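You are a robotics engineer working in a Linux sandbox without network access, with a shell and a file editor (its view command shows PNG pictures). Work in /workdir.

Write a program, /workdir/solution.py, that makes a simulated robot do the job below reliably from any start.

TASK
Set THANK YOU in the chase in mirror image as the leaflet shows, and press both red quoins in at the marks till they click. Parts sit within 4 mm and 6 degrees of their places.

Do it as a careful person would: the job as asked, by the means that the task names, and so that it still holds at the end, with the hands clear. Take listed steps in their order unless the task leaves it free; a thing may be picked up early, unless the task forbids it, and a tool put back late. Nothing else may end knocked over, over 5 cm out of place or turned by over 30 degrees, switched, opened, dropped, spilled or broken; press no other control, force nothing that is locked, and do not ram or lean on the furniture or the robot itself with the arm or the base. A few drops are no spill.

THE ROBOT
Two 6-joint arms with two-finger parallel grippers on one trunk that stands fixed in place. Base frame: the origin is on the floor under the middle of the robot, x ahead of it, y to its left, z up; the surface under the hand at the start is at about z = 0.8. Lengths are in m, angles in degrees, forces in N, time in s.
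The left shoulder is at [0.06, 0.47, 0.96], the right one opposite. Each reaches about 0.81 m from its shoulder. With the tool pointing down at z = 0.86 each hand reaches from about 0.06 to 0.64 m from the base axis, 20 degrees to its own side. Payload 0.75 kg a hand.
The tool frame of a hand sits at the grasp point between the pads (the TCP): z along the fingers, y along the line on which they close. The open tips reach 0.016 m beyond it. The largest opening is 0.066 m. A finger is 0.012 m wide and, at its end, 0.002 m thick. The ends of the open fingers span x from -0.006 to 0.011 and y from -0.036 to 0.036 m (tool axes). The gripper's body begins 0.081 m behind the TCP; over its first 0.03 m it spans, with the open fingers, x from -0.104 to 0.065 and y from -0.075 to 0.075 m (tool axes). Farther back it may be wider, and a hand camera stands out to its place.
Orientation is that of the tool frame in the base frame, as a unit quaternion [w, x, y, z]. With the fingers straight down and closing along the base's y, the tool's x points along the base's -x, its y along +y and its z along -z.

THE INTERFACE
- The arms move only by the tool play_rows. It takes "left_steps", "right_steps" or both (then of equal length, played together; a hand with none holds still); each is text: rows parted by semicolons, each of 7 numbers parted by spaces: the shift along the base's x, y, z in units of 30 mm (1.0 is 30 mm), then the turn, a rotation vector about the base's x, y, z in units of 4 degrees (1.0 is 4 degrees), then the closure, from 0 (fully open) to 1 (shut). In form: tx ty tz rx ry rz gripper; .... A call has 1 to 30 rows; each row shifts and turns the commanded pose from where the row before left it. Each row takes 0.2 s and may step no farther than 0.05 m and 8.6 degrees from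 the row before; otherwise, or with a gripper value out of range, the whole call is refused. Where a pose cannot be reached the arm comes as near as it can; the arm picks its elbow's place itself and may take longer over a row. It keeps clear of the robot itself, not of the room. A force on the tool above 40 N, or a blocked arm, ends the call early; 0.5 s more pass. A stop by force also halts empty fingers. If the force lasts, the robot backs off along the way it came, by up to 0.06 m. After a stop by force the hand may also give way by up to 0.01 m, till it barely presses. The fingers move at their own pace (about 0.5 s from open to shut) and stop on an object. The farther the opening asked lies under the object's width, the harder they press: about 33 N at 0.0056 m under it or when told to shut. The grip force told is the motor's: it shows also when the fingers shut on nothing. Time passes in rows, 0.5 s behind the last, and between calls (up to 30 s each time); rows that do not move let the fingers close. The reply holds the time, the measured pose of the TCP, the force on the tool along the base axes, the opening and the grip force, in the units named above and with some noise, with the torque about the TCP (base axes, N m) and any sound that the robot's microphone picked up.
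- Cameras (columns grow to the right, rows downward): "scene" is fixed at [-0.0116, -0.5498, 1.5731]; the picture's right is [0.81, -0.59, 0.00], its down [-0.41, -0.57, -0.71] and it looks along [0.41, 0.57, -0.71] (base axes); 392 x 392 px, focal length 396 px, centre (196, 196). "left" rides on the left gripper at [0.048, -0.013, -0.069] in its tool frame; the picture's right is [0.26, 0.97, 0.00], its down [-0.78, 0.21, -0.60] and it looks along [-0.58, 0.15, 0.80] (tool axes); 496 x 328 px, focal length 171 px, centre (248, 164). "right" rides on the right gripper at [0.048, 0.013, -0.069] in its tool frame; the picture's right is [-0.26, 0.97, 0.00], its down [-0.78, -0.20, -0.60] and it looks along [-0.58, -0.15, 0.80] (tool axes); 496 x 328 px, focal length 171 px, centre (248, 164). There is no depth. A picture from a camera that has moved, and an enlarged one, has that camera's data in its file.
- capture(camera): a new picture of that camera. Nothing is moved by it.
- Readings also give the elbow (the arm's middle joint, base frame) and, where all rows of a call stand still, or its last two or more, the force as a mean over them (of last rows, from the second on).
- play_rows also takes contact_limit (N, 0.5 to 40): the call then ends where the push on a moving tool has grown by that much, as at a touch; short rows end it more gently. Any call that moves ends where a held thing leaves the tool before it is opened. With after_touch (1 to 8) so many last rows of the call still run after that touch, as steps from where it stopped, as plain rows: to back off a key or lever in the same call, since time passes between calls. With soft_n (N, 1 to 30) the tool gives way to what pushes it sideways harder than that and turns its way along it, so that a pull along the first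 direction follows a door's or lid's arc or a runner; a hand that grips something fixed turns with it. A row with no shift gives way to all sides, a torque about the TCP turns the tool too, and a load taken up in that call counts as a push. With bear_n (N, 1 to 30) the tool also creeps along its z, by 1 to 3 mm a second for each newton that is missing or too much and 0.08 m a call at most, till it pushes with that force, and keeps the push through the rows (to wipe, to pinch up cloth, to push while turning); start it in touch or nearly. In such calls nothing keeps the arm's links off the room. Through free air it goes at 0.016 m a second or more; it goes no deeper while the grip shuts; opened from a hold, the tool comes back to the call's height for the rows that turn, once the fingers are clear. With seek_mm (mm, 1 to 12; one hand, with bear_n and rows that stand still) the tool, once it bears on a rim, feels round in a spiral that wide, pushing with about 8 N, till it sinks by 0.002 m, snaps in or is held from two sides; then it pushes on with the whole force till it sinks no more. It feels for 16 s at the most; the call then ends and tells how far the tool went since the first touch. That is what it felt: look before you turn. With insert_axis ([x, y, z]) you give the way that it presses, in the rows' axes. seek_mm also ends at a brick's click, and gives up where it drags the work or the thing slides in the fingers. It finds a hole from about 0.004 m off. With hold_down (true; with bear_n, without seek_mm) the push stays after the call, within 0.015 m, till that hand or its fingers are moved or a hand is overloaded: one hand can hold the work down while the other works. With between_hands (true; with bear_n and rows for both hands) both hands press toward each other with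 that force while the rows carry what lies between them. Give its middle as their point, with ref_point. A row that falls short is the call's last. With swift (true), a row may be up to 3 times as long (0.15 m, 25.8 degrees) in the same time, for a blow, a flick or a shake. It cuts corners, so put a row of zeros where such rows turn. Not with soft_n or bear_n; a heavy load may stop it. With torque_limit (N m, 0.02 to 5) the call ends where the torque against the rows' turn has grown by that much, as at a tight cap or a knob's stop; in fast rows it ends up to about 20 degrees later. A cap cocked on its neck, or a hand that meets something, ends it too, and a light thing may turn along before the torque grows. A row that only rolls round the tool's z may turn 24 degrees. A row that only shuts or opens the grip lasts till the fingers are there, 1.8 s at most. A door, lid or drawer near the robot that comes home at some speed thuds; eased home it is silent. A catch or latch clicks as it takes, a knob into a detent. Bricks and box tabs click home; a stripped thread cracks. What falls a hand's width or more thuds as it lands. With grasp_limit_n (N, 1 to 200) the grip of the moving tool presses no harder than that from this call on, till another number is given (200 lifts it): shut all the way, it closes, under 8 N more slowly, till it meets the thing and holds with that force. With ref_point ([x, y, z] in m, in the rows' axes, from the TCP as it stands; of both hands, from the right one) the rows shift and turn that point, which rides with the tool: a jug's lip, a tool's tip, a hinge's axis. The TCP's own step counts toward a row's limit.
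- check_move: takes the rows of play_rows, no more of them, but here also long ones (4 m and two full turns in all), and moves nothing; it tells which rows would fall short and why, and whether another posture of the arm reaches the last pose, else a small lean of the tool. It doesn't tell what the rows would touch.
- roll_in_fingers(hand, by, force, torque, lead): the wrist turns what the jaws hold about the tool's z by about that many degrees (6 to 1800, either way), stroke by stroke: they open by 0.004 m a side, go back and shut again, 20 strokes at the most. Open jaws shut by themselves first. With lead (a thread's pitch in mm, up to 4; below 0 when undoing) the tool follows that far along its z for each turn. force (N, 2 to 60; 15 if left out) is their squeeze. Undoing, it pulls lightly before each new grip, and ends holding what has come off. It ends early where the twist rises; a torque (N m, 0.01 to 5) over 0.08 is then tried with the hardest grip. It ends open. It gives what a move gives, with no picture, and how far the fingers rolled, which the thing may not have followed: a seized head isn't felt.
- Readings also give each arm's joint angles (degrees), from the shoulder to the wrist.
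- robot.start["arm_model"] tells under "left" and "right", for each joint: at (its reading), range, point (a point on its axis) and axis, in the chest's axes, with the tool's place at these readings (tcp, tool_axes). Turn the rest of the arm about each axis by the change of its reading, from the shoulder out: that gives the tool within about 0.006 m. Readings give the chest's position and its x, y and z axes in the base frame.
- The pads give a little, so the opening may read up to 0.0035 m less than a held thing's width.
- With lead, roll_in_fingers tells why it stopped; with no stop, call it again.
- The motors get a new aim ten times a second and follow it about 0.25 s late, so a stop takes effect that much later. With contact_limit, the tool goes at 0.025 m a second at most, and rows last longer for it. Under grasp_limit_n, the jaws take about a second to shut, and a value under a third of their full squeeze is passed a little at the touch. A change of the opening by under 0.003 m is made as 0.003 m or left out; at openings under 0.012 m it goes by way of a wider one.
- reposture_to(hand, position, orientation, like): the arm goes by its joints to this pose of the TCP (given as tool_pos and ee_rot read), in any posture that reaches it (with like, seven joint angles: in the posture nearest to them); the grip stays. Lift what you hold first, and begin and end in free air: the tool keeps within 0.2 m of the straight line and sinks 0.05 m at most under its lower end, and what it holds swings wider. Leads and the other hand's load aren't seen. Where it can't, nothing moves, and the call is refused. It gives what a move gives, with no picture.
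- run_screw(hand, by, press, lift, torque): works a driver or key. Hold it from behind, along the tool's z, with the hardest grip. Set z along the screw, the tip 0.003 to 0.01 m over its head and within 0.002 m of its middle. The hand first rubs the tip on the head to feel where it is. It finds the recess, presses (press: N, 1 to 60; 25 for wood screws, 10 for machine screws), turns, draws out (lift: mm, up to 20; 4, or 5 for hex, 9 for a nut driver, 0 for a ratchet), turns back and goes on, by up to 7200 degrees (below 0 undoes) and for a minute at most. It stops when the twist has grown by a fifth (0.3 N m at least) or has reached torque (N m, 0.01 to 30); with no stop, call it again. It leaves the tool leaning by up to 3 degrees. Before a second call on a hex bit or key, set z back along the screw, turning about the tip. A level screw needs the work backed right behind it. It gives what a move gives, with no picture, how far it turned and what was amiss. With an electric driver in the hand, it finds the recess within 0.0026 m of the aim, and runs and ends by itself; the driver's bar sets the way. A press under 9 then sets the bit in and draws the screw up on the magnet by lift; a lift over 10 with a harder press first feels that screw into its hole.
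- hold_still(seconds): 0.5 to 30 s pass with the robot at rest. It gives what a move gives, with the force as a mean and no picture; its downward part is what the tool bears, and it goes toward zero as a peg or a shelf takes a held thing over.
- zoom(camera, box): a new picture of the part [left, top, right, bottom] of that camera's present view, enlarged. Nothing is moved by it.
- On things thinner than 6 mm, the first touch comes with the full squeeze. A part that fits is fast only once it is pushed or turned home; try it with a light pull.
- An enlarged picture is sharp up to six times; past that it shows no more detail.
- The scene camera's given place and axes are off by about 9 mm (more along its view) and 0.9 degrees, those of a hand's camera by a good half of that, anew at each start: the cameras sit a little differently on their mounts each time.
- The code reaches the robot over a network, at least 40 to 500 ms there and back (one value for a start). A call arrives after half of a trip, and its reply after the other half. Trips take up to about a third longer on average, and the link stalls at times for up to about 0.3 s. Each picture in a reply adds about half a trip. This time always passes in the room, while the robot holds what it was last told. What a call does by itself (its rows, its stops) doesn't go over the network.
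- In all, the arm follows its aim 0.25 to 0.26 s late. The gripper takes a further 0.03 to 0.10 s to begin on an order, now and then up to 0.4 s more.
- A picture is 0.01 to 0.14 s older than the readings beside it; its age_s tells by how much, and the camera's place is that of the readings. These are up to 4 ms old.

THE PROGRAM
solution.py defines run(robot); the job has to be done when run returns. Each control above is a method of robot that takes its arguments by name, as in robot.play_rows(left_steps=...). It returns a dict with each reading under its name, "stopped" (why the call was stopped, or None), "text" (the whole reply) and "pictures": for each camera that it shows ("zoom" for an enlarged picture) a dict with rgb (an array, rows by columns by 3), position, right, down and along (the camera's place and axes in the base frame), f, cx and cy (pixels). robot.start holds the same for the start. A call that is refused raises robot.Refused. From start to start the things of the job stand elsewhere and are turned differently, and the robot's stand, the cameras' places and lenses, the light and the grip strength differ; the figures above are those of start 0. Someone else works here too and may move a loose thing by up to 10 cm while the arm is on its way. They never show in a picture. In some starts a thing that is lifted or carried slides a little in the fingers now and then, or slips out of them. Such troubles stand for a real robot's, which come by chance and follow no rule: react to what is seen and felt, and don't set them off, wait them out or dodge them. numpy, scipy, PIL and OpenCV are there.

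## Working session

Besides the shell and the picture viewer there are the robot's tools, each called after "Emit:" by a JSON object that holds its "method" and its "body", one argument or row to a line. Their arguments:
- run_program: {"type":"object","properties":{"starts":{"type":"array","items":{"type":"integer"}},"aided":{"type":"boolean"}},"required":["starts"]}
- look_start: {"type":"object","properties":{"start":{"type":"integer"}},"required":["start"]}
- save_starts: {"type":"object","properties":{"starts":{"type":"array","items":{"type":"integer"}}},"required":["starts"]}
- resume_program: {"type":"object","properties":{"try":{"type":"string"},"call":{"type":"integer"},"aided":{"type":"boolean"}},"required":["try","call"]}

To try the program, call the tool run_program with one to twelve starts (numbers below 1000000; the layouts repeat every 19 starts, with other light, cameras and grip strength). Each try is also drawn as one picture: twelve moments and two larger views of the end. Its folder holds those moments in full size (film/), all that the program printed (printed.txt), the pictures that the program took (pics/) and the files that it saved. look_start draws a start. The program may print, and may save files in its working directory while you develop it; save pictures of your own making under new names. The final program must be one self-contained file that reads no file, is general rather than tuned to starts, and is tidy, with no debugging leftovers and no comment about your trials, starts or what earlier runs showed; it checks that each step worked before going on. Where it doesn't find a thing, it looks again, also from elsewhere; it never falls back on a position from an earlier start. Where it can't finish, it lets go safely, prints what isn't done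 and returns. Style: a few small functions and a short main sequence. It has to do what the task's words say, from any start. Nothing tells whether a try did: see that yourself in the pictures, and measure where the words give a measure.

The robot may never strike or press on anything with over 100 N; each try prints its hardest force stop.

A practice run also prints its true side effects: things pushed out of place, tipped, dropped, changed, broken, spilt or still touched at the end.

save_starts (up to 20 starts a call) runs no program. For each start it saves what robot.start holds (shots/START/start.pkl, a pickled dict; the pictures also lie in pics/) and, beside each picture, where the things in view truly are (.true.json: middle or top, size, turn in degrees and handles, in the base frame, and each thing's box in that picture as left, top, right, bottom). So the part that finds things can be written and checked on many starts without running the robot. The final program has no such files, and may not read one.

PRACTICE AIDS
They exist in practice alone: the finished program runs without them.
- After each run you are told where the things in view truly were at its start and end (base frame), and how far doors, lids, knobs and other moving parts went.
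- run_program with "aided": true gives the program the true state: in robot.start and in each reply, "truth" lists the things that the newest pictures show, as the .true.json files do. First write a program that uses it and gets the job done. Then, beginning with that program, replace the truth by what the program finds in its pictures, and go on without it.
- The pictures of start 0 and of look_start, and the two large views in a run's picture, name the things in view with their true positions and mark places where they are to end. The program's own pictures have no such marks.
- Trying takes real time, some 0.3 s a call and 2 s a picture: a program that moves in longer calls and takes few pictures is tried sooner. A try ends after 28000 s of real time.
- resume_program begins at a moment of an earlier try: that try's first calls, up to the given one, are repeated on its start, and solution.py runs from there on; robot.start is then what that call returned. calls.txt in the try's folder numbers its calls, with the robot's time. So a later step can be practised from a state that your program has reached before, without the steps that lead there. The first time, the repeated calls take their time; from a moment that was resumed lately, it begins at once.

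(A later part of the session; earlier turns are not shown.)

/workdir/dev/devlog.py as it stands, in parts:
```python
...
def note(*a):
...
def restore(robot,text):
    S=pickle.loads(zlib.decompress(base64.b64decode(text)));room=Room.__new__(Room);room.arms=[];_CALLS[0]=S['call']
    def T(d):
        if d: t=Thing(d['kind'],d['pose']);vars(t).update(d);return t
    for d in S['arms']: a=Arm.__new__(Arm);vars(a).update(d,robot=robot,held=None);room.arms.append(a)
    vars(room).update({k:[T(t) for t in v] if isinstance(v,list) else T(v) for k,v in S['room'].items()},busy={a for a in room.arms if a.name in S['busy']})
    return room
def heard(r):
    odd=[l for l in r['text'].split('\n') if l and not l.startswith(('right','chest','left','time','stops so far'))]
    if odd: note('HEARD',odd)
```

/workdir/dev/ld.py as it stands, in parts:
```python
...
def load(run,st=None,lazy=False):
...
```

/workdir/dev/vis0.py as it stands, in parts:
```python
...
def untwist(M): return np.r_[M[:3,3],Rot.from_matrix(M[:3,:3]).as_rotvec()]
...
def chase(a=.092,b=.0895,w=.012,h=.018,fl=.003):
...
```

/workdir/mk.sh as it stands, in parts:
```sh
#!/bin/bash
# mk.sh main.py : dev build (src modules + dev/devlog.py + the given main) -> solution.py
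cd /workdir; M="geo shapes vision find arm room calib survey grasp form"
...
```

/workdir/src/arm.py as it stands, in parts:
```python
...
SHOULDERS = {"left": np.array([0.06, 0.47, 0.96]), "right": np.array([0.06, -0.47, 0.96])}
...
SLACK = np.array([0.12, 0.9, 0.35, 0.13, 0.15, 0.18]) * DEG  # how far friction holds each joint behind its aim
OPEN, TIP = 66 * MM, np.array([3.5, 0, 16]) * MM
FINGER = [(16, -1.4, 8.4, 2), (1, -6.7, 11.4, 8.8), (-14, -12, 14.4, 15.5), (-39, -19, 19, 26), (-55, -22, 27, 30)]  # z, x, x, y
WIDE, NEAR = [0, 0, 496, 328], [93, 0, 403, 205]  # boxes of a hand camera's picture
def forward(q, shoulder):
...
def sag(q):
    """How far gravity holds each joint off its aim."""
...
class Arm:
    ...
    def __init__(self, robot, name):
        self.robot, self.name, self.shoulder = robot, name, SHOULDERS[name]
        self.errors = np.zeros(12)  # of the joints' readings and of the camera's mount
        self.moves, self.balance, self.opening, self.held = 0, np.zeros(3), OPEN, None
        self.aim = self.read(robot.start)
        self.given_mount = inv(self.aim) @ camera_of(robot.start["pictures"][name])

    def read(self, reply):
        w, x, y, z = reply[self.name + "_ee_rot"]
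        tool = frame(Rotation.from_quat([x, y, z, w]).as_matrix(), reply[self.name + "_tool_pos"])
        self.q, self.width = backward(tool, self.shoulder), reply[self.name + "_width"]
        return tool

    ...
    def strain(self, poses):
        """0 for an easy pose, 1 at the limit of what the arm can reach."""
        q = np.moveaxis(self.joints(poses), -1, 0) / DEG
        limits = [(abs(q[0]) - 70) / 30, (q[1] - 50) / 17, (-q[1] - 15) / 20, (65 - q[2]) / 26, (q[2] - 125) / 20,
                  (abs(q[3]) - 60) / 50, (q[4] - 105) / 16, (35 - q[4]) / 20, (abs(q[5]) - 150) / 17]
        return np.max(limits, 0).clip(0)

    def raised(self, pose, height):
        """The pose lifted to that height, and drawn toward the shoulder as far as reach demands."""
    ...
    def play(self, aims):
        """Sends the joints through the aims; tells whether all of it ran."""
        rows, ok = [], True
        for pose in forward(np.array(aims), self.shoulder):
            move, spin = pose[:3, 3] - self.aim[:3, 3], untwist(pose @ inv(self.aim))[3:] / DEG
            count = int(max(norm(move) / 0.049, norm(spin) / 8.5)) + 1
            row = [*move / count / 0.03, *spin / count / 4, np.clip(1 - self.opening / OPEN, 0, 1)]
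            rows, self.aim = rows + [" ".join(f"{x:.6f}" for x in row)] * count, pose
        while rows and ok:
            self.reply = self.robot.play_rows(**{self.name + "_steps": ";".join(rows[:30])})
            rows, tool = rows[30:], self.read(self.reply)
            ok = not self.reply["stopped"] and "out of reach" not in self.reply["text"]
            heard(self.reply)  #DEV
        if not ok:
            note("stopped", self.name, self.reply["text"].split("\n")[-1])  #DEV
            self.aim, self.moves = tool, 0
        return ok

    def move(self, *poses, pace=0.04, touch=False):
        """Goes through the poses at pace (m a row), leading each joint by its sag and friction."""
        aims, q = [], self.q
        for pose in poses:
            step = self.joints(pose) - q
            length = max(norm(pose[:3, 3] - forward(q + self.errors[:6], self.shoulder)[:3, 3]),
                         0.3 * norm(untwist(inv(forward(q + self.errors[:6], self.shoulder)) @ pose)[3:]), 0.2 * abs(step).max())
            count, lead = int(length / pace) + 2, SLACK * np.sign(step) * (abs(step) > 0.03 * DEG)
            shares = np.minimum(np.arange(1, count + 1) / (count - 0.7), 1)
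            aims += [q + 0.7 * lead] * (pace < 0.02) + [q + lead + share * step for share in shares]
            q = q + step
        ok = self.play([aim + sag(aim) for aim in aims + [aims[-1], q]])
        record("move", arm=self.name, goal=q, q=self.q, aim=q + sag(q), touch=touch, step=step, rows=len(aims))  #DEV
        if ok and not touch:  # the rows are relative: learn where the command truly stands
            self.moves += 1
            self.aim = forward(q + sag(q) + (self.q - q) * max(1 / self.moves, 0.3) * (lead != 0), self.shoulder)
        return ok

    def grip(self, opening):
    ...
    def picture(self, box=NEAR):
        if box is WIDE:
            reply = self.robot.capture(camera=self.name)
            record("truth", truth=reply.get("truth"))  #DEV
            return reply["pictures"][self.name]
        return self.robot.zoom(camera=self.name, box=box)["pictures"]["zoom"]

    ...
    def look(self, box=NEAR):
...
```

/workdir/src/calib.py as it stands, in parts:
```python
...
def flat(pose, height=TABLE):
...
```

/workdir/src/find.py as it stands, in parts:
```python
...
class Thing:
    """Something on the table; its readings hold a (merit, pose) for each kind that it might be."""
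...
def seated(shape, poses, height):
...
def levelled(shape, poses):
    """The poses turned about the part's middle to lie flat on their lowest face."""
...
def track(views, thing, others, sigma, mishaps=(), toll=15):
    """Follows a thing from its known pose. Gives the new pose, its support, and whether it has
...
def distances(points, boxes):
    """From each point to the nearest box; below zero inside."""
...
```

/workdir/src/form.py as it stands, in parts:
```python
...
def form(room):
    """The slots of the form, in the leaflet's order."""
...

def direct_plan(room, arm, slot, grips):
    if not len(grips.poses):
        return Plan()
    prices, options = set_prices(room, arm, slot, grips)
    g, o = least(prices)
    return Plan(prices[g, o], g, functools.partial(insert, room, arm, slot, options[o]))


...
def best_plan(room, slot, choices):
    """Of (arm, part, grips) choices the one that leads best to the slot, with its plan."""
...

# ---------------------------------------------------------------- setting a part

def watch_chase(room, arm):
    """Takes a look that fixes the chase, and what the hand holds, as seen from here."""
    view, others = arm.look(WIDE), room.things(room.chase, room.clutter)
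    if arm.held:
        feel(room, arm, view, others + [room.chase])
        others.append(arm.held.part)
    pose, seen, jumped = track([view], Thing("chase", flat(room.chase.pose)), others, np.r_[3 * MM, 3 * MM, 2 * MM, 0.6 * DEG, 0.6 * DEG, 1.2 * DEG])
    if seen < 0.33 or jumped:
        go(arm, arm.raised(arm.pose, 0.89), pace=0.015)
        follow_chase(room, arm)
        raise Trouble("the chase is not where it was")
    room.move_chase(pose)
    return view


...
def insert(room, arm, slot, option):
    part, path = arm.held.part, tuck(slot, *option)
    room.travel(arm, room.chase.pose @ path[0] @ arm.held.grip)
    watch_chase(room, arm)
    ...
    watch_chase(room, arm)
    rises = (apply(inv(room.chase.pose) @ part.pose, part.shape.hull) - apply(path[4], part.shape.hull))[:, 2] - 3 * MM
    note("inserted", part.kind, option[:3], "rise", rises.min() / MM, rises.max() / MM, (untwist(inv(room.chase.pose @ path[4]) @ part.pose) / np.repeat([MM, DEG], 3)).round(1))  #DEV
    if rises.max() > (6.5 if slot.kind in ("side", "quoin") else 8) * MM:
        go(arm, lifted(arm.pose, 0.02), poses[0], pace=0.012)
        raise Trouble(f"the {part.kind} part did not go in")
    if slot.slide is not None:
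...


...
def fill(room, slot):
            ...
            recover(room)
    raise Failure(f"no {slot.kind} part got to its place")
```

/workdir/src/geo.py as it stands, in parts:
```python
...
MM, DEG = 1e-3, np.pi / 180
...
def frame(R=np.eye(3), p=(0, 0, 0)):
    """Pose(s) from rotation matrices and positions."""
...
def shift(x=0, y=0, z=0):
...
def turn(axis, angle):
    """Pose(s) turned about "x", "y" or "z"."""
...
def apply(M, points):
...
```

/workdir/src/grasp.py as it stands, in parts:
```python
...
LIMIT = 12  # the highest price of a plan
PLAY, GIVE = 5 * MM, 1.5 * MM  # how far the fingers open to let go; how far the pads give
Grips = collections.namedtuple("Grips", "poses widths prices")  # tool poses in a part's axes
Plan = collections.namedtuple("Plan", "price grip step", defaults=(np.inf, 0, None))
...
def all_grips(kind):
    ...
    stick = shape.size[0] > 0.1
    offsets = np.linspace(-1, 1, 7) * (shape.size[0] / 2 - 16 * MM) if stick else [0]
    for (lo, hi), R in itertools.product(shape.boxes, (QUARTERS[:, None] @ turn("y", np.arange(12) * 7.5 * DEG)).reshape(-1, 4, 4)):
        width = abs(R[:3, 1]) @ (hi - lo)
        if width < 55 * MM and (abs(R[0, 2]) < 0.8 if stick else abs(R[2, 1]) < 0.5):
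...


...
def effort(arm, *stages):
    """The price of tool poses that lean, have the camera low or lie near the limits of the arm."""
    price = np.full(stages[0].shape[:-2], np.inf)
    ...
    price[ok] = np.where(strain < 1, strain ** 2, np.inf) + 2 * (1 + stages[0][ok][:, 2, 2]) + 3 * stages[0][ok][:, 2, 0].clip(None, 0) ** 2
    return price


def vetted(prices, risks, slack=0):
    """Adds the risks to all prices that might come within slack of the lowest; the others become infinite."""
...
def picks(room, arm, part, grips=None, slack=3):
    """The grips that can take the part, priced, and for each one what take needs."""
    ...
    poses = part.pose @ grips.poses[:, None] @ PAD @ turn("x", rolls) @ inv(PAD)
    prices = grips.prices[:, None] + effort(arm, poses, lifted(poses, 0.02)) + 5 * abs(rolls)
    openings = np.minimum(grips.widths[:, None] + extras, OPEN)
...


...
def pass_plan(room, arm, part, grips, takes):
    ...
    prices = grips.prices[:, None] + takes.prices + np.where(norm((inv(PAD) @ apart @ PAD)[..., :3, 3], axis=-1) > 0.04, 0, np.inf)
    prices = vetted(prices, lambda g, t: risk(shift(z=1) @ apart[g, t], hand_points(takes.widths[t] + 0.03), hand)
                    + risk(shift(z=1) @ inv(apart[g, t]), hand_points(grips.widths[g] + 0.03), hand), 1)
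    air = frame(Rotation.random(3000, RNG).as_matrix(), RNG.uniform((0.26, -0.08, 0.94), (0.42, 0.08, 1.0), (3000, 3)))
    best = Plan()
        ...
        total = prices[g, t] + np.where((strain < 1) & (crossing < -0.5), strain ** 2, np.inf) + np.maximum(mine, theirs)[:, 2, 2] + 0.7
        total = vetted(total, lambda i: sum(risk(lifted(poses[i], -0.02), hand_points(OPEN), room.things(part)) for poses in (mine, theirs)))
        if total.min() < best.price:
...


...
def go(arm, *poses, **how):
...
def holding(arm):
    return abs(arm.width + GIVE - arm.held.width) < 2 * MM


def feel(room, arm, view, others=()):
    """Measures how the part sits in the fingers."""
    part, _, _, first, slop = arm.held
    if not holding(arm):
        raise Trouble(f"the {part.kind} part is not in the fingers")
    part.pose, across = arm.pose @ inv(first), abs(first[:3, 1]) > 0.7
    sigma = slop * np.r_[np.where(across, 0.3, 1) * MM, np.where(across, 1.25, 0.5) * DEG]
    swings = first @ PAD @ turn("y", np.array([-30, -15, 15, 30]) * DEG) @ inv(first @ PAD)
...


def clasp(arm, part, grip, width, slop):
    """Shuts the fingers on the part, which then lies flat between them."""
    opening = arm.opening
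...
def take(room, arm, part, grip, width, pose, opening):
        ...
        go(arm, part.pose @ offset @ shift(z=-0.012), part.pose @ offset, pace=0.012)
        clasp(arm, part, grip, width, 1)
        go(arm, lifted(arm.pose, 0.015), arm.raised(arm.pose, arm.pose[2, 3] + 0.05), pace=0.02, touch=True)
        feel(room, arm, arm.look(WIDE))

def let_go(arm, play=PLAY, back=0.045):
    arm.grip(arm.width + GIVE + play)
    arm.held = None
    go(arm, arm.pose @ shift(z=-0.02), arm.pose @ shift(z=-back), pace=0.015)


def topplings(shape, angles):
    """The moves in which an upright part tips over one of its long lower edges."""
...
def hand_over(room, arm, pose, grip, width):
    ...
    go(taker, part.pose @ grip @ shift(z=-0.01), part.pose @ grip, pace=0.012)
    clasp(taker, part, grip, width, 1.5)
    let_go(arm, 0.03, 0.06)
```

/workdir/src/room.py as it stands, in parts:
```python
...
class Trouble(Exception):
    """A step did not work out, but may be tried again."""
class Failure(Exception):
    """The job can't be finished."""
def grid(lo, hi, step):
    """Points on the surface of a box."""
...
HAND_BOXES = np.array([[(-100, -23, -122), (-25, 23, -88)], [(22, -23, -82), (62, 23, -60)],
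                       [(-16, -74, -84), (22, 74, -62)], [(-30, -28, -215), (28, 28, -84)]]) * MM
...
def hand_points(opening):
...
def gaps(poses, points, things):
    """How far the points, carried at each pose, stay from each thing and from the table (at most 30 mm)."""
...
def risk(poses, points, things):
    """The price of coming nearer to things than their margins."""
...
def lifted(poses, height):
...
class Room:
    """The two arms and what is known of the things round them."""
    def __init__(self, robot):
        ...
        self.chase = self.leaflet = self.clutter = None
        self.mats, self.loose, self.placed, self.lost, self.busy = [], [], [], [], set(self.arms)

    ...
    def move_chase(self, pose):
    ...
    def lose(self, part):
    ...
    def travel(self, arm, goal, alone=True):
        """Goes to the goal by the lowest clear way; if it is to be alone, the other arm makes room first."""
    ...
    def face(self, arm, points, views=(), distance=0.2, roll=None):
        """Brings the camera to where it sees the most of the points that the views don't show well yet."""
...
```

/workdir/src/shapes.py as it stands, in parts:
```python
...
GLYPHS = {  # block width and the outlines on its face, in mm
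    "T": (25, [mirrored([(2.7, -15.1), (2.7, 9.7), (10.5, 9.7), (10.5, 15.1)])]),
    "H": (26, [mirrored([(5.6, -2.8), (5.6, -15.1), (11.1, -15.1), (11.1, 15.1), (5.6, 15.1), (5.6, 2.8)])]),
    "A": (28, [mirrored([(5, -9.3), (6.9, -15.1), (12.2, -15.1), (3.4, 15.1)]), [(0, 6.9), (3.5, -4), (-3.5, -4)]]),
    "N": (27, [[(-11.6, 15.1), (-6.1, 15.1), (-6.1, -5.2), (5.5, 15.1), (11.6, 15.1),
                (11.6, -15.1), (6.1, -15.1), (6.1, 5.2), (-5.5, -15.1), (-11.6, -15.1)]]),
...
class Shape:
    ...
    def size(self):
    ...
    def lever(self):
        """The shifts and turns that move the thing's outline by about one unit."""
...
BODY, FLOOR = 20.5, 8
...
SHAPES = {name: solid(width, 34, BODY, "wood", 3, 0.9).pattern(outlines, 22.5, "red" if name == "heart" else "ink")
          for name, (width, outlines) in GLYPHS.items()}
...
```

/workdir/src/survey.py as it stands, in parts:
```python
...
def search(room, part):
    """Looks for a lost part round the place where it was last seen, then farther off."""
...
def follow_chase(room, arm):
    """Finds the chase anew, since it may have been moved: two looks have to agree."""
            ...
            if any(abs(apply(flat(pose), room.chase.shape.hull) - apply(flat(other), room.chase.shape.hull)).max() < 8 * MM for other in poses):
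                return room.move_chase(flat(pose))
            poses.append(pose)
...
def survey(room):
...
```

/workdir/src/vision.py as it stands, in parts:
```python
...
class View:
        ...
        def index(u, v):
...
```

View /workdir/tmp/a.png

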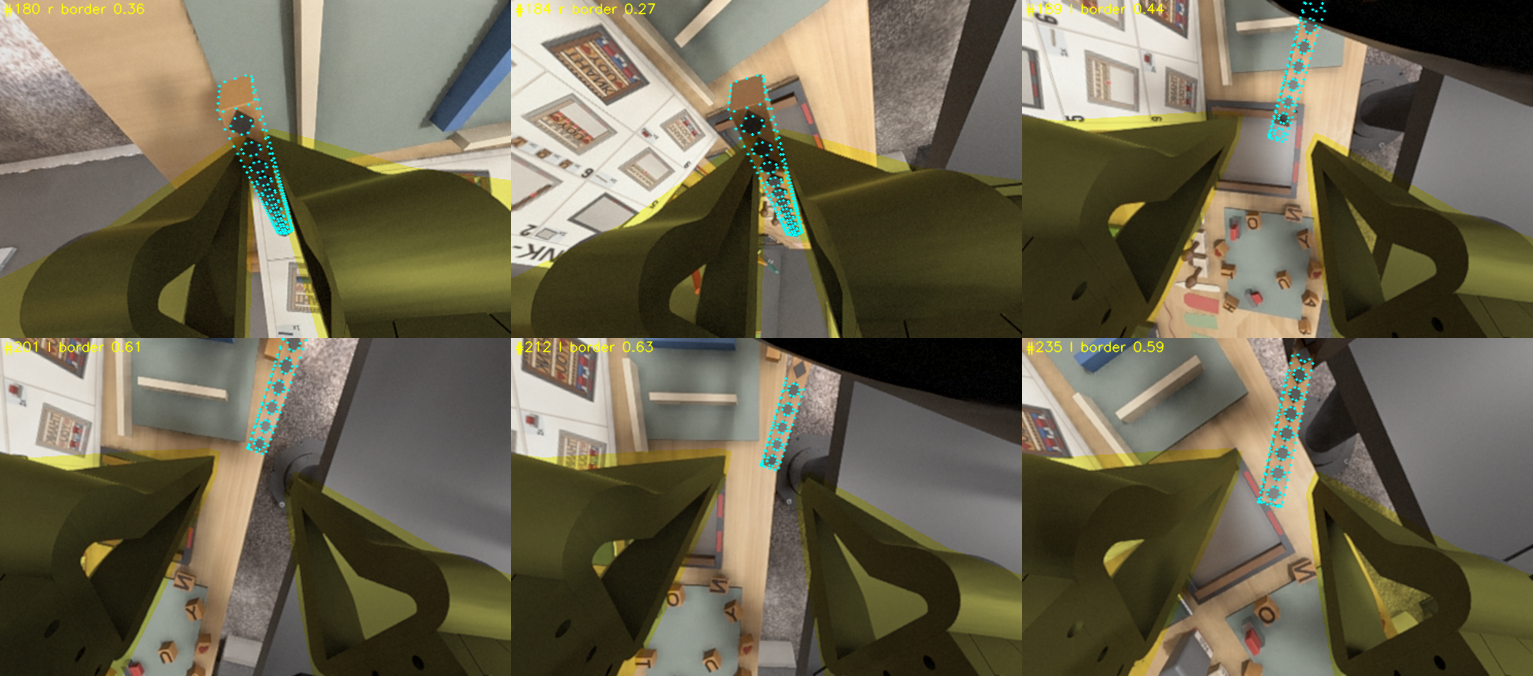

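```bash
cd /workdir && cat > dev/t_hh.py <<'E'
from ld import *
L=load(18,114,lazy=True)
def true(i,key='q'):
    l=L[i];e=[m for m in L if m['tag']=='look' and m['arm']==l['arm']][-1]['errors'];return forward(l[key]+e[:6],SHOULDERS[l['arm']])
dense=np.concatenate([grid(lo,hi,.006) for lo,hi in HAND_BOXES])
for g,ts in [(182,(186,187,191)),(194,(198,199,203)),(205,(209,210,214)),(217,(221,222,226)),(228,(232,233,237))]:
    G=true(g)
    for t in ts:
        for key in ('goal','q'):
            T=true(t,key);p=apply(inv(G)@T,dense);d=distances(p,SHAPES['hand'].boxes);k=d.argmin()
            print(t,key,'gap %.0f'%(d[k]/MM),'giver',(p[k]/MM).round().astype(int),'taker',(dense[k]/MM).round().astype(int),end=' | ')
        print('risk',risk(true(t,'goal')[None]+shift(z=1)-np.eye(4),hand_points(.043),[Thing('hand',lifted(G,1))]))
E
python3 dev/t_hh.py
```

```text
186 goal gap 0 giver [-100  -18 -120] taker [ 62 -17 -60] | 186 q gap -1 giver [ -99  -19 -116] taker [ 62 -17 -60] | risk [ 5.83]
187 goal gap -12 giver [ -88   -6 -100] taker [ 62  -6 -76] | 187 q gap -8 giver [ -92   11 -100] taker [ 62  17 -60] | risk [ 14.80]
191 goal gap 23 giver [-79  19 -65] taker [ 62  23 -82] | 191 q gap -8 giver [-92   4 -96] taker [ 62  17 -76] | risk [ 0.00]
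198 goal gap -0 giver [-100  -22 -119] taker [ 62 -23 -60] | 198 q gap 1 giver [-101   19 -105] taker [ 62  23 -60] | risk [ 6.96]
199 goal gap -10 giver [-88 -11 -98] taker [ 62 -12 -76] | 199 q gap -9 giver [-91   7 -99] taker [ 62  23 -66] | risk [ 15.53]
203 goal gap 9 giver [-108  -23  -85] taker [  28   -6 -120] | 203 q gap -11 giver [ -89  -12 -107] taker [ 62  23 -82] | risk [ 0.15]
209 goal gap 1 giver [-101  -23 -120] taker [ 62 -23 -60] | 209 q gap -0 giver [-100  -22 -116] taker [ 62 -23 -60] | risk [ 5.77]
210 goal gap -11 giver [-89 -11 -99] taker [ 62 -12 -76] | 210 q gap -8 giver [ -92   14 -104] taker [ 62  23 -60] | risk [ 13.90]
214 goal gap 12 giver [-68  15 -76] taker [ 62  23 -82] | 214 q gap -10 giver [-87 -11 -98] taker [ 62  17 -71] | risk [ 0.00]
221 goal gap 0 giver [-100  -22 -120] taker [ 62 -23 -60] | 221 q gap 1 giver [-101  -22 -105] taker [ 62 -23 -60] | risk [ 5.78]
222 goal gap -12 giver [ -88  -11 -100] taker [ 62 -12 -76] | 222 q gap -8 giver [-92   4 -96] taker [ 62  12 -66] | risk [ 14.95]
226 goal gap 11 giver [-110  -22  -83] taker [  28   -6 -120] | 226 q gap -9 giver [ -91   -2 -100] taker [ 62  23 -82] | risk [ 0.00]
232 goal gap 42 giver [-142  -24 -103] taker [ 62 -23 -60] | 232 q gap 42 giver [-142  -22 -100] taker [ 62 -23 -60] | risk [ 0.00]
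233 goal gap 13 giver [-110  -23  -79] taker [ 62 -23 -60] | 233 q gap 14 giver [-110   22  -77] taker [ 62  23 -60] | risk [ 0.00]
237 goal gap 12 giver [-103   23  -77] taker [ 62  23 -82] | 237 q gap 13 giver [-102   24  -76] taker [ 62  23 -82] | risk [ 0.00]
```

```bash
cd /workdir && rm -rf src_v2 && cp -r src src_v2 && python3 - <<'E'
def sub(f,*pairs):
    s=open(f).read()
    for a,b in zip(pairs[::2],pairs[1::2]):
        assert s.count(a)==1,(f,a,s.count(a));s=s.replace(a,b)
    open(f,'w').write(s)
open('dev/sub.py','w').write('''def sub(f,*pairs):
    s=open(f).read()
    for a,b in zip(pairs[::2],pairs[1::2]):
        assert s.count(a)==1,(f,a,s.count(a));s=s.replace(a,b)
    open(f,'w').write(s)
''')
sub('src/arm.py',
'''OPEN, TIP =''','''STIFFNESS = np.array([1.2, 4.6, 4.4, 0.95, 1.8, 0.6]) / DEG  # N m a radian
BULGES = np.array([(-104, 0, -120), (65, 0, -70), (0, 75, -80), (0, -75, -80), (0, 0, -200)]) * MM  # of the hand
OPEN, TIP =''',
'''        self.aim = self.read(robot.start)
''','''        self.snapped, self.setbacks = False, []  # whether a snap was heard; poses at which things went wrong
        self.aim = self.read(robot.start)
''',
'''    def read(self, reply):
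''','''    def call(self, control, **arguments):
        reply = getattr(self.robot, control)(**arguments)
        heard(reply)  #DEV
        self.snapped |= "snap" in reply["text"]
        return reply

    def read(self, reply):
''',
'''        limits = [(abs(q[0])''','''        off_trunk = (apply(poses, BULGES) - (0, 9, 0.83)).max(-1).min(-1)
        limits = [(0.19 - off_trunk) / 0.025, (abs(q[0])''',
'''            self.reply = self.robot.play_rows(**{self.name + "_steps": ";".join(rows[:30])})
            rows, tool = rows[30:], self.read(self.reply)
            ok = not self.reply["stopped"] and "out of reach" not in self.reply["text"]
            heard(self.reply)  #DEV
        if not ok:
            note("stopped", self.name, self.reply["text"].split("\\n")[-1])  #DEV
''','''            reply = self.call("play_rows", **{self.name + "_steps": ";".join(rows[:30])})
            rows, tool = rows[30:], self.read(reply)
            ok = not reply["stopped"] and "out of reach" not in reply["text"]
        if not ok:
''',
'''            self.aim = forward(q + sag(q) + (self.q - q) * max(1 / self.moves, 0.3) * (lead != 0), self.shoulder)
        return ok
''','''            miss = np.clip(self.q - q, -DEG, DEG) * (lead != 0)
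            self.aim = forward(q + sag(q) + miss * max(1 / self.moves, 0.3), self.shoulder)
            return abs(self.q - q).max() < 2.5 * DEG or self.moves < 4
        return ok

    def bear(self, point, forces):
        """Pushes down at a point with one force after the other, till a snap is heard, and lets up."""
        q, tip = self.q, inv(self.pose) @ (*point, 1)
        levers = ((forward(q + 1e-4 * np.eye(6), self.shoulder) - forward(q, self.shoulder)) @ tip)[:, 2] / 1e-4
        for force in forces:
            if self.snapped or not self.play([q + sag(q) - force * levers / STIFFNESS] * 4):
                break
        note("bear", force, self.snapped, (forward(self.q, self.shoulder) - forward(q, self.shoulder))[:3] @ tip / MM)  #DEV
        self.play([self.q + sag(self.q)] * 2)
''',
'''            reply = self.robot.capture(camera=self.name)''','''            reply = self.call("capture", camera=self.name)''',
'''self.robot.zoom(camera=self.name, box=box)''','''self.call("zoom", camera=self.name, box=box)''')
sub('dev/devlog.py',"if l and not l.startswith(('right','chest','left','time','stops so far'))]","if l and (not l.startswith(('right','chest','left','time','stops so far')) or 'out of reach' in l) and 'picture' not in l]")
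sub('src/room.py','hand=8)','hand=12)')
sub('src/grasp.py',
'''    offsets = np.linspace(-1, 1, 7) * (shape.size[0] / 2 - 16 * MM) if stick else [0]
    for (lo, hi), R in itertools.product(shape.boxes,''','''    offsets = np.linspace(-1, 1, 7) * (shape.size[0] / 2 - 16 * MM) if stick else [0]
    boxes = [shape.boxes[0] + [(0, 0, 0), (0, 0, 2.5 * MM)]] if kind == "border" else shape.boxes  # with its diamonds
    for (lo, hi), R in itertools.product(boxes,''',
'''    """The price of tool poses that lean, have the camera low or lie near the limits of the arm."""''',
'''    """The price of tool poses that lean, have the camera low, lie near the limits of the arm or are like its setbacks."""''',
'''    return price


def vetted''','''    for pose in arm.setbacks:
        price[ok] += 0.7 * np.exp(-(((stages[0][ok] - pose) / (0.5, 0.5, 0.5, 0.07)) ** 2).sum((1, 2)))
    return price


def vetted''',
'''lifted(poses, 0.02)) + 5 * abs(rolls)''','''lifted(poses, 0.02)) + (3 + 100 * grips.widths[:, None]) * abs(rolls)''',
'''    prices = vetted(prices, lambda g, t: risk(shift(z=1) @ apart[g, t], hand_points(takes.widths[t] + 0.03), hand)
                    + risk(shift(z=1) @ inv(apart[g, t]), hand_points(grips.widths[g] + 0.03), hand), 1)
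''','''    prices = vetted(prices, lambda g, t: sum(
        risk(shift(z=1) @ apart[g, t] @ back, hand_points(takes.widths[t] + 0.03), hand)
        + risk(shift(z=1) @ inv(apart[g, t]) @ back, hand_points(grips.widths[g] + 0.03), hand) for back in BACKS), 1)
''',
'''Grips = collections''','''BACKS = [shift(z=-depth) for depth in (0, 0.025, 0.05, 0.075)]  # a hand's way to or from a part in the air
Grips = collections''',
'''        total = vetted(total, lambda i: sum(''','''        total += 2 * sum(np.exp(-(((poses - pose) / (0.5, 0.5, 0.5, 0.1)) ** 2).sum((1, 2))) for hand, poses in [(arm, mine), (taker, theirs)] for pose in hand.setbacks)
        total = vetted(total, lambda i: sum(''',
'''    return abs(arm.width + GIVE - arm.held.width) < 2 * MM''','''    return -2.5 * MM < arm.width + GIVE - arm.held.width < 3 * MM''',
'''    """Shuts the fingers on the part, which then lies flat between them."""''','''    """Shuts the fingers on the part, which then lies flat between them; tells whether it does."""''',
'''    if not holding(arm):
        let_go(arm, opening - arm.width)
        raise Trouble(f"the fingers missed the {part.kind} part")
''','''    if not holding(arm):
        let_go(arm, opening - arm.width)
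    return bool(arm.held)
''',
'''        clasp(arm, part, grip, width, 1)
''','''        if not clasp(arm, part, grip, width, 1):
            room.lose(part)
            raise Trouble(f"the fingers missed the {part.kind} part")
''',
'''    clasp(taker, part, grip, width, 1.5)
    let_go(arm, 0.03, 0.06)''','''    if not clasp(taker, part, grip, width, 1.5):
        raise Trouble(f"the other hand missed the {part.kind} part")
    let_go(arm, 0.03, -0.06 * arm.pose[:3, 2])''',
'''def let_go(arm, play=PLAY, back=0.045):
    arm.grip(arm.width + GIVE + play)
    arm.held = None
    go(arm, arm.pose @ shift(z=-0.02), arm.pose @ shift(z=-back), pace=0.015)
''','''def let_go(arm, play, away=None):
    """Opens the fingers by play and draws them away, by default along themselves."""
    away = -0.045 * arm.pose[:3, 2] if away is None else away
    arm.grip(arm.width + GIVE + play)
    arm.held = None
    arm.move(frame(p=0.45 * away) @ arm.pose, frame(p=away) @ arm.pose, pace=0.012)
''')
E
cat > /tmp/form_head.py <<'E'
from grasp import *  #DEVIMPORT


# ---------------------------------------------------------------- the form

LINES = [["border"], ["spacer"], [*"KNAHT"], ["spacer"], ["heart", *"UOY", "heart"], ["spacer"], ["border"], ["blue"]]
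PARTS = 2 + sum(map(len, LINES)) + 2  # the side sticks, the lines from the far wall on, the quoins
INNER = np.array([80, 77.5]) * MM  # half the chase's inside
RELEASES = {"side": (0, -1), "spacer": (5, 8), "border": (8, 5), "blue": (15, 1.5)}  # lean and gap (mm) of a stick that is let go
# A part goes in short of its slot by one of the gaps (along the slot's y), leaning back by one of the rolls. The end toward
# one of the ways (angles from x) comes down first, by tilt, to the entry height. It is pressed on by play till it touches,
# and the part is levelled. With slide (the roll that suits it best), the part then pushes all before it home.
Slot = collections.namedtuple("Slot", "kind pose ways tilt entry play gaps rolls slide", defaults=([0, 10, -10, 20, -20], None))


def flips(kind):
    """The turns that leave a part looking the same."""
    turns = [np.eye(4)] + [turn("z", np.pi)] * (kind not in GLYPHS or kind in "HNO")
    turns += [turn("x", np.pi) @ flip for flip in turns] * (kind in ("side", "spacer", "blue"))
    return shift(*SHAPES[kind].middle) @ np.array(turns) @ shift(*-SHAPES[kind].middle)


def staging(room, v, depth, before, behind):
    """How far short of v a line may be set down, so as to leave that much room before it and behind it."""
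    rear = min([(inv(room.chase.pose) @ part.pose)[1, 3] - part.shape.size[1] / 2 for part in room.placed[2:]] + [INNER[1]])
    least, most = v + depth / 2 - rear + before * MM, v - depth / 2 + INNER[1] - behind * MM
    return np.arange(least, min(most, least + 0.04), 4 * MM) if least < most else [(least + most) / 2]


def block_slot(room, kinds, v, done):
    """The next slot in a row of blocks, which is filled from the end that is farthest from the left shoulder."""
    first = room.placed[-done] if done else None
    way = np.sign(first.home[0, 3] if first else room.chase.pose[:3, 0] @ (room.chase.pose[:3, 3] - room.arms[0].shoulder))
    widths = np.array([SHAPES[kind].size[0] for kind in kinds])
    places = np.cumsum(widths) - widths / 2 - widths.sum() / 2 + way * MM
    slots = [Slot(kind, shift(u, v, FLOOR * MM), [(1 - way) * np.pi / 2], 0, 10 * MM, 0, []) for kind, u in zip(kinds, places)][::-int(way)]
    slots[-1] = slots[-1]._replace(tilt=15 * DEG, entry=16 * MM)
    if first:
        return slots[done]._replace(gaps=[first.gap])
    rows = [[slot._replace(gaps=[gap]) for slot in slots] for gap in staging(room, v, 34 * MM, 13, 24)]
    return min(rows, key=lambda row: sum(min(set_prices(room, room.arms[0], slot, all_grips(slot.kind))[0].min(), LIMIT) + 20 * slot.gaps[0] for slot in row))[0]


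def loose_sides(room):
    """The ways in which a stick's first end may point: toward a side stick that isn't yet against its wall, else either."""
    plays = [(inv(part.pose) @ room.chase.pose @ part.home)[1, 3] for part in room.placed[:2]]
    return (0, np.pi) if max(plays) < MM else [np.pi * (1 - np.argmax(plays))]


def next_slot(room):
    """The slot that is to be filled next, in the leaflet's order."""
    done, v = len(room.placed) - 2, INNER[1]
    if done < 0:
        side = 2 * done + 3
        return Slot("side", shift(side * 73.5 * MM, 0, FLOOR * MM) @ turn("z", -side * np.pi / 2), (0, np.pi), 6 * DEG, 3 * MM, MM / 2, [7 * MM], [0, 10, 18], 0)
    for line, kinds in enumerate(LINES):
        depth = SHAPES[kinds[0]].size[1]
        if done < len(kinds):
            v -= depth / 2
            if len(kinds) > 1:
                return block_slot(room, kinds, v, done)
            stick = Slot(kinds[0], shift(0, v, FLOOR * MM), loose_sides(room), 6 * DEG, 11 * MM, MM, [])
            if line < 2:
                return stick._replace(gaps=staging(room, v, depth, *[(6, 94), (11, 72)][line]))
            return stick._replace(gaps=staging(room, v, depth, 5, 8)[:2], rolls=[15], slide=15)
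        done, v = done - len(kinds), v - depth
    return Slot("quoin", shift((2 * done - 1) * 34 * MM, -69 * MM, FLOOR * MM), [np.pi / 2], 0, 12 * MM, 2.25 * MM, [0], [0])


def tuck(slot, way, gap, roll, flip):
    """The part's poses in the chase's axes: five on its way in; with a slide, two for that and two to let it go."""
    shape, facing = SHAPES[slot.kind], turn("z", way)
    half, entry, middle = abs(facing[:3, 0]) @ shape.size / 2, slot.entry / MM, -slot.play / MM
    start, last = (-7, middle) if slot.kind == "quoin" else (-3.5, middle / 2)
    steps = [(start, gap, entry + 24, 1, roll), (start, gap, entry, 1, roll), (2.5, gap, entry, 1, roll), (2.5, gap, entry / 2, 0.2, roll), (last, gap, -3, 0, roll)]
    if slot.slide is not None:
        lean, spare = RELEASES[slot.kind] if slot.slide or not roll else (roll, 1.5)
        steps += [(middle, gap, 1.5, 0, roll), (middle, 0, 1.5, 0, roll), (middle, spare * MM, 1, 0, lean), (middle, spare * MM, -2, 0, lean)]
    return np.array([slot.pose @ shift(y=-short) @ facing @ shift(half + slot.play + x * MM, 0, z * MM) @ turn("y", share * slot.tilt)
                     @ shift(-half) @ inv(facing) @ seated(shape, turn("x", lean * DEG) @ flip, 0) for x, short, z, share, lean in steps])


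# ---------------------------------------------------------------- choosing a way to the slot

def set_prices(room, arm, slot, grips, slack=0):
    """The price of each grip with each way of setting the part, and these ways."""
    options = list(itertools.product(slot.ways, slot.gaps, slot.rolls, flips(slot.kind)))
    paths = room.chase.pose @ np.array([tuck(slot, *option) for option in options])
    above, entered, down, end = (lifted(paths[:, i], rise * MM) @ grips.poses[:, None] for i, rise in [(0, 0), (2, 0), (4, 3), (-1, 3)])
    stages = [end, down, entered, above] + ([] if slot.slide is None else [paths[:, 6] @ grips.poses[:, None]])
    extras = [(0.07 * abs(roll) if slot.slide is None else 0.4 * abs(roll - slot.slide)) + 20 * (gap - min(slot.gaps)) for _, gap, roll, _ in options]
    prices = grips.prices[:, None] + effort(arm, *stages) + extras + 6 * (slot.kind == "quoin") * (1 + end[..., 2, 2])
    things = [thing for thing in room.things() if thing not in room.loose or thing.kind != slot.kind]
    fixed = [thing for thing in things if thing not in room.placed[2:]]
    return vetted(prices, lambda g, o: 0.5 * risk(entered[g, o], hand_points(grips.widths[g]), things)
                  + risk(end[g, o], hand_points(grips.widths[g] + PLAY), things if slot.slide is None else fixed), slack), options


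E
cat > /tmp/form_tail.py <<'E'
# ---------------------------------------------------------------- setting a part

def watch_chase(room, arm):
    """Takes a look that fixes the chase, and what the hand holds, as seen from here."""
    view, others = arm.look(WIDE), room.things(room.chase, room.clutter)
    if arm.held:
        feel(room, arm, view, others + [room.chase])
        others.append(arm.held.part)
    pose, seen, jumped = track([view], Thing("chase", flat(room.chase.pose)), others, np.r_[3 * MM, 3 * MM, 2 * MM, 0.6 * DEG, 0.6 * DEG, 1.2 * DEG])
    if seen < 0.33 or jumped:
        room.astray = True
        raise Trouble("the chase is not where it was")
    room.move_chase(pose)
    return view


def misfit(room, part, goal):
    """How far each corner of the part is from where it would be at the goal, in the chase's axes."""
    return apply(inv(room.chase.pose) @ part.pose, part.shape.hull) - apply(goal, part.shape.hull)


def carry(room, arm, *poses):
    """Takes the held part slowly through poses in the chase's axes; it may touch on the way."""
    go(arm, *room.chase.pose @ np.array(poses) @ arm.held.grip, pace=0.007, touch=True)


def slide(room, arm, slot, path):
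    """Pushes the held stick home with all that lies before it, and sets it down with room for the fingers."""
    ahead, part = slot.pose[:3, 1], arm.held.part
    for overshoot in (4, 8, 12):
        carry(room, arm, *path[5:6][:overshoot < 5], frame(p=overshoot * MM * ahead) @ path[6])
        watch_chase(room, arm)
        shorts = -misfit(room, part, path[6]) @ ahead
        note("slid", shorts.min() / MM, shorts.max() / MM)  #DEV
        if shorts.mean() < 4.5 * MM:
            break
    else:
        carry(room, arm, path[5], path[2], path[0])
        raise Trouble(f"the {part.kind} part can't be pushed home")
    carry(room, arm, *path[7:])
    for other in room.placed[2:]:
        other.pose = room.chase.pose @ other.home


def lock(room, arm, seat):
    """Presses the held quoin till it snaps; where it doesn't, sets it anew, in and round its seat."""
    part = arm.held.part
    for attempt, (u, v) in enumerate([(0, 0), (0, 0), (0, -1), (1, 0), (-1, 0), (0, 0), (2, -1), (-2, -1)]):
        note("lock", misfit(room, part, seat).mean(0) / MM, np.ptp(misfit(room, part, seat), axis=0) / MM)  #DEV
        arm.bear(part.middle, (12, 22, 29, 35, 45)[:4 + (attempt > 1)])
        if arm.snapped:
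            return
        watch_chase(room, arm)
        note("unsnapped", misfit(room, part, seat).mean(0) / MM, np.ptp(misfit(room, part, seat), axis=0) / MM)  #DEV
        carry(room, arm, shift(u * MM, v * MM, 6 * MM) @ seat, shift(u * MM, v * MM, -MM) @ seat)
        watch_chase(room, arm)
    raise Trouble("the quoin does not snap")


def insert(room, arm, slot, option):
    part, path = arm.held.part, tuck(slot, *option)
    room.travel(arm, room.chase.pose @ path[0] @ arm.held.grip)
    watch_chase(room, arm)
    arm.snapped = False
    carry(room, arm, path[0] @ frame(p=0.006 * arm.held.grip[:3, 2]), *path[1:5])
    watch_chase(room, arm)
    rises = misfit(room, part, path[4])[:, 2] - 3 * MM
    note("inserted", part.kind, option[:3], "rise", rises.min() / MM, rises.max() / MM, (untwist(inv(room.chase.pose @ path[4]) @ part.pose) / np.repeat([MM, DEG], 3)).round(1))  #DEV
    if rises.max() > (6.5 if slot.kind in ("side", "quoin") else 8) * MM:
        carry(room, arm, lifted(inv(room.chase.pose) @ part.pose, 0.02), path[0])
        raise Trouble(f"the {part.kind} part did not go in")
    if slot.slide is not None:
        slide(room, arm, slot, path)
    if slot.kind == "quoin":
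        lock(room, arm, lifted(path[4], 3 * MM))
    let_go(arm, PLAY, np.array([0, 0, 0.04]))
    part.home, part.gap = slot.pose, option[1] if slot.slide is None else max(RELEASES[slot.kind][1], 0) * MM
    part.pose = room.chase.pose @ slot.pose @ shift(y=-part.gap)
    room.loose.remove(part)
    room.placed.append(part)
    room.unchecked = slot.kind != "quoin" and arm


def overview(room, arm, points, count, views=()):
    """Adds looks at points in the chase from new sides; their cameras are kept in the chase's axes."""
    views = list(views)
    for _ in range(count):
        room.face(arm, points, in_room(room, views), 0.13)
        views.append(chase_view(room, arm))
    return views


def chase_view(room, arm):
    view = watch_chase(room, arm)
    view.camera = inv(room.chase.pose) @ view.camera
    return view


def in_room(room, views):
    """Copies of views that are kept in the chase's axes, with their cameras in the base frame."""
    views = [copy.copy(view) for view in views]
    for view in views:
        view.camera = room.chase.pose @ view.camera
    return views


def examine(room, views, part):
    """Where the views show a part in the chase, and whether that is not how it was set."""
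    shape, half = part.shape, part.shape.size[0] / 2
    lifts = [shift(way * half) @ turn("y", way * np.arctan(rise * MM / half / 2)) @ shift(-way * half) for way in (-1, 1) for rise in (10, 18)]
    sigma = np.r_[1.5 * MM, 2 * MM, 0.5 * MM, 1.2 * DEG, 0.4 * MM * shape.lever[4], 1.2 * MM * shape.lever[5]]
    pose, seen, jumped = track(in_room(room, views), part, room.things(part, room.clutter), sigma, lifts + topplings(shape, (20, 45, 90)))
    errors = abs(apply(inv(part.pose) @ pose, shape.hull) - shape.hull).max(0)
    note("placed", part.kind, (untwist(inv(part.pose) @ pose) / np.repeat([MM, DEG], 3)).round(1), seen, "JUMPED" * int(jumped))  #DEV
    return pose, seen, seen < 0.3 or (errors > np.array([8, 12, 4.5]) * MM).any()


def inspect(room, arm):
    """Checks that the part set last stands as it was meant to; else it counts as loose again."""
    part = room.placed[-1]
    views = [chase_view(room, arm)] if part.kind in GLYPHS else overview(room, arm, apply(part.pose, part.shape.hull), 2)
    pose, seen, amiss = examine(room, views, part)
    if amiss:
        pose, seen, amiss = examine(room, overview(room, arm, apply(part.pose, part.shape.hull), 2, views), part)
    part.pose, room.unchecked = pose, None
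    if amiss:
        room.loose.append(room.placed.pop())
        if seen < 0.35:
            room.lose(part)
        raise Trouble(f"the {part.kind} part does not stand as it should")


def advance(room, slot):
    """Does the next step that brings a part to the slot."""
    for arm in room.arms:
        if arm.held:
            part, grip, width = arm.held[:3]
            return best_plan(room, slot, [(arm, part, Grips(grip[None], np.array([width]), np.zeros(1)))])[1].step()
    choices = [(arm, part, *picks(room, arm, part)) for part in room.loose if part.kind == slot.kind for arm in room.arms]
    choices = [choice for choice in choices if choice[3]]
    i, plan = best_plan(room, slot, [choice[:3] for choice in choices])
    take(room, *choices[i][:2], *choices[i][3][plan.grip])


def recover(room):
    """Notes where the hands had trouble and what they have dropped, and lifts them out of the work."""
    for arm in room.busy:
        arm.setbacks.append(arm.pose)
        if arm.held:
            arm.grip(0)
        if arm.held and not holding(arm):
            arm.held.part.pose = arm.pose @ inv(arm.held.grip)
            room.lose(arm.held.part)
            arm.held = None
            arm.grip(arm.width + 2 * PLAY)
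        if arm.pose[2, 3] < 0.86:
            arm.move(lifted(arm.pose, 0.02), arm.raised(arm.pose, 0.89), pace=0.015, touch=True)


def set_next(room):
    """Brings the next part to its slot, by way of a mat or of the other hand where it has to be turned."""
    count, slot = len(room.placed), next_slot(room)
    note("=====", slot.kind, count)  #DEV
    for arm in room.arms:
        arm.setbacks = []
    for _ in range(20):
        try:
            if room.astray:
                follow_chase(room, max(room.arms, key=lambda arm: (bool(arm.held), arm in room.busy)))
            while room.lost:
                search(room, room.lost[0])
            if len(room.placed) == count:
                advance(room, slot)
            if room.unchecked:
                inspect(room, room.unchecked)
            if len(room.placed) > count:
                return
        except Trouble as trouble:
            note("TROUBLE", trouble)  #DEV
            recover(room)
    raise Failure(f"no {slot.kind} part got to its place")
E
python3 - <<'E'
import sys;sys.path.insert(0,'dev')
from sub import sub
s=open('src_v2/form.py').read()
mid=s[s.index('def direct_plan'):s.index('# ---------------------------------------------------------------- setting a part')]
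open('src/form.py','w').write(open('/tmp/form_head.py').read()+mid+open('/tmp/form_tail.py').read())
sub('src/room.py','''        self.mats, self.loose,''','''        self.astray, self.unchecked = False, None  # whether the chase has to be sought; the arm that has just set a part
        self.mats, self.loose,''')
sub('src/survey.py','''                return room.move_chase(flat(pose))''','''                room.astray = False
                return room.move_chase(flat(pose))''')
sub('dev/devlog.py',"room=Room.__new__(Room);room.arms=[];","room=Room.__new__(Room);room.arms=[];room.astray=False;room.unchecked=None;")
E
cat dev/t_plan.py; cat src/calib.py | sed -n 60,135p
```

```text
# offline dry run of the planner on the found parts
from ld import *
def setup(lay):
    room,arm,vs,tr=dataset(lay,'left');_,a2,vr,_=dataset(lay,'right');room.arms[1].errors=a2.errors
    f=f'tmp/mats{lay}.pkl'
    if not os.path.exists(f): pickle.dump([find_mat(v,room.chase.pose[:2,3]+(0.01,s*.3)).pose for v,s in((vr,-1),(vs,1))],open(f,'wb'))
    room.mats=[Thing('mat',M) for M in pickle.load(open(f,'rb'))]
    room.clutter=Thing("clutter", shift(*room.mats[-1].pose[:3, 3] + (0.248, -0.14, 0)))
    M=pickle.load(open(f'tmp/leaf{lay}.pkl','rb'));room.leaflet.pose=flat(M,M[2,3])@turn('x',62*DEG)
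    for h in 'lr': room.loose+=[Thing(k,M) for k,M,_ in pickle.load(open(f'tmp/F{lay}{h}.pkl','rb'))]
    for t in room.loose:
        z=lowest(t.shape,t.pose);t.pose=seated(t.shape,t.pose,np.clip(z,TABLE,MAT) if z<0.8055 else MAT)
    return room
def one(lay):
    room=setup(lay);out=[];t0=time.time();G=globals()
    for t in room.loose: bed(room,t)
    def take_(room,arm,part,grip,w,pose,op): arm.held=Hold(part,grip,w,grip,1);arm.width=w-GIVE;room.busy={arm}
    def set_down(room,arm,pose,rest): arm.held[0].pose=rest;arm.held=None;out[-1]+='S' if rest[2,2]>.5 else 'L'
    def hand_over(room,arm,pose,grip,w): o=room.other(arm);o.held=Hold(arm.held[0],grip,w,grip,1);o.width=w-GIVE;arm.held=None;out[-1]+='H';room.busy={o}
    def put(part,slot,gap):
        if slot.slide is not None: pack(room)
        part.home=slot.pose;part.pose=room.chase.pose@slot.pose@shift(y=-gap if slot.slide is None else -slot.slide*.2*MM);room.placed.append(part)
    def insert(room,arm,slot,opt):
        part,g=arm.held[:2];room.loose.remove(part);put(part,slot,opt[1]);arm.held=None
        t=np.degrees(np.arcsin((opt[3]@g)[:3,2]@(1,0,0)));x=(g@PAD)[0,3]/MM
        out[-1]+=arm.name[0]+('%d'%(opt[1]/MM) if slot.slide is None and opt[1] else '')+('t%d'%t if abs(t)>25 else '')+('x%d'%x if abs(x)>25 else '')+('r%d'%opt[2] if opt[2] and not slot.slide else '');return part
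    def note(*a):
        if a[0]=='plan' and min(a[-1])>float(sys.argv[2]): out[-1]+='(%.0f)'%min(a[-1])
    G.update(take=take_,set_down=set_down,hand_over=hand_over,insert=insert,note=note);room.travel=lambda*a,**k:0
    import ld;vars(ld).update({k:G[k] for k in 'take set_down hand_over insert note'.split()})
    for slot in form(room):
        out.append(slot.kind[:2]+':')
        try: fill(room,slot)
        except Failure as e:
            out[-1]+='FAIL'
            pickle.dump(([(t.kind,t.pose) for t in room.loose],[(t.kind,t.pose) for t in room.placed],tuple(slot)),open(f'tmp/fail{lay}_{len(room.placed)}.pkl','wb'))
            for a in room.arms: a.held=None
            c=[t for t in room.loose if t.kind==slot.kind]
            if c: room.loose.remove(c[0])
            put(Thing(slot.kind,np.eye(4)),slot,slot.gaps[0])
    print(lay,*out,flush=True)
if __name__=='__main__': pmap(one,eval(sys.argv[1]))
    pose, firmness = max(fits, key=lambda fit: merit(views, shape, fit[0][None], 0.3 * MM)[0])
    note("fingers", untwist(pose) / np.repeat([MM, DEG], 3), support(views, shape, pose, 0.3 * MM))  #DEV
    return inv(arm.given_mount) @ pose, firmness


def fit_errors(room, sights):
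    """Joint and mount errors of both arms, and the chase's pose, that explain the sights; gives each one's misfit."""
    sigma = np.r_[np.tile(np.r_[np.array([1, 0.8, 0.8, 2.2, 2, 2.2]) * DEG, 3 * MM, 3 * MM, 5 * MM, [0.45 * DEG] * 3], 2), 1, 1, 1]
    floor = np.diag(np.repeat([0.3 * MM, 0.05 * DEG], 3) ** 2)
    weights = [np.linalg.cholesky(inv(inv(firmness + np.eye(6)) + floor)).T for *_, firmness in sights]

    def misfits(x):
        for i, arm in enumerate(room.arms):
            arm.errors = (x * sigma)[12 * i:12 * i + 12]
        chase = shift(x[24], x[25]) @ room.chase.pose @ turn("z", x[26])
        return np.array([weight @ untwist(inv(arm.mount @ seen) @ (np.eye(4) if q is None else inv(forward(q + arm.errors[:6], arm.shoulder)) @ chase))
                         for (arm, q, seen, _), weight in zip(sights, weights)])

    x = np.zeros(27)
    for scale in (100, 30, 10, 5, 3, 3):
        r = misfits(x)
        trust = np.repeat(1 / (1 + (r ** 2).mean(1) / scale ** 2), 6)
        J = np.array([(misfits(x + step) - r).ravel() / 1e-5 * trust for step in np.eye(27) * 1e-5]).T
        x -= np.linalg.solve(J.T @ J + np.eye(27), J.T @ (trust * r.ravel()) + x)
    r = misfits(x)
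    set_chase(room, shift(x[24], x[25]) @ room.chase.pose @ turn("z", x[26]))
    return np.sqrt((r ** 2).mean(1))


def balance_colours(arm, views, chase):
    """Sets the camera's colour cast and brightness from the grey frame of the chase."""
    grey = chase.shape.skin[chase.shape.colour == COLOURS.index("iron"), 0]
    logs = []
    for view in views:
        uv = view.pixels(apply(inv(view.camera) @ chase.pose, grey))[None]
        logs += list(view.sample(view.log, uv)[view.sample(view.free, uv) > 0.99])
    logs = np.array(logs)
    arm.balance = arm.balance + np.median(logs - logs[:, 1:2], 0) + np.percentile(logs[:, 1], 30) - 4.25


def solve_calibration(room, shots):
    shape, fingers, sights = SHAPES["chase"], [], []
    for arm in room.arms:
        fingers.append((arm, None, *see_fingers(arm, [picture for a, picture in shots if a is arm])))
        arm.errors = np.r_[arm.errors[:6], untwist(inv(fingers[-1][2] @ arm.given_mount))]
    for again in (False, True):
        sights = []
        for arm, picture in shots:
            view = arm.view(picture)
            pose = room.chase.pose if again else spot_chase(view, room.chase.pose[:3, 3], 0.06)
            if pose is not None:
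                pose, firmness = refine([view], shape, pose, 0.01 * shape.lever, (3, 2, 2))
                sights += [(arm, arm.angles(picture), inv(view.camera) @ pose, firmness)] * int(support([view], shape, pose)[0] > 0.45)
        misfit = fit_errors(room, sights + fingers)
        note("misfit", misfit)  #DEV
    good = [sum(a is arm and m < 2.5 for (a, *_), m in zip(sights, misfit)) for arm in room.arms]
    return min(good) >= 5 and misfit[-2:].max() < 4


def calibrate(room):
    """Looks at the chase from several sides with both hands until the looks agree."""
    for _ in range(3):
        find_chase(room)
        shots = []
        for arm in room.arms:
            views = []
            for roll, distance in [(0, 0.26), (70, 0.2), (150, 0.26), (110, 0.18), (-70, 0.26), (-150, 0.2)]:
                room.face(arm, apply(room.chase.pose, spread((-0.09, -0.09), (0.09, 0.09), 0.018)), views, distance, roll * DEG)
                shots.append((arm, arm.picture(WIDE)))
                views.append(arm.view(shots[-1][1]))
        record("shots", shots=[(a.name, p) for a, p in shots], chase=room.chase.pose)  #DEV
        if solve_calibration(room, shots):
            for arm in room.arms:
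                balance_colours(arm, [arm.view(picture) for a, picture in shots if a is arm], room.chase)
            return
    raise Failure("the cameras could not be calibrated")
```

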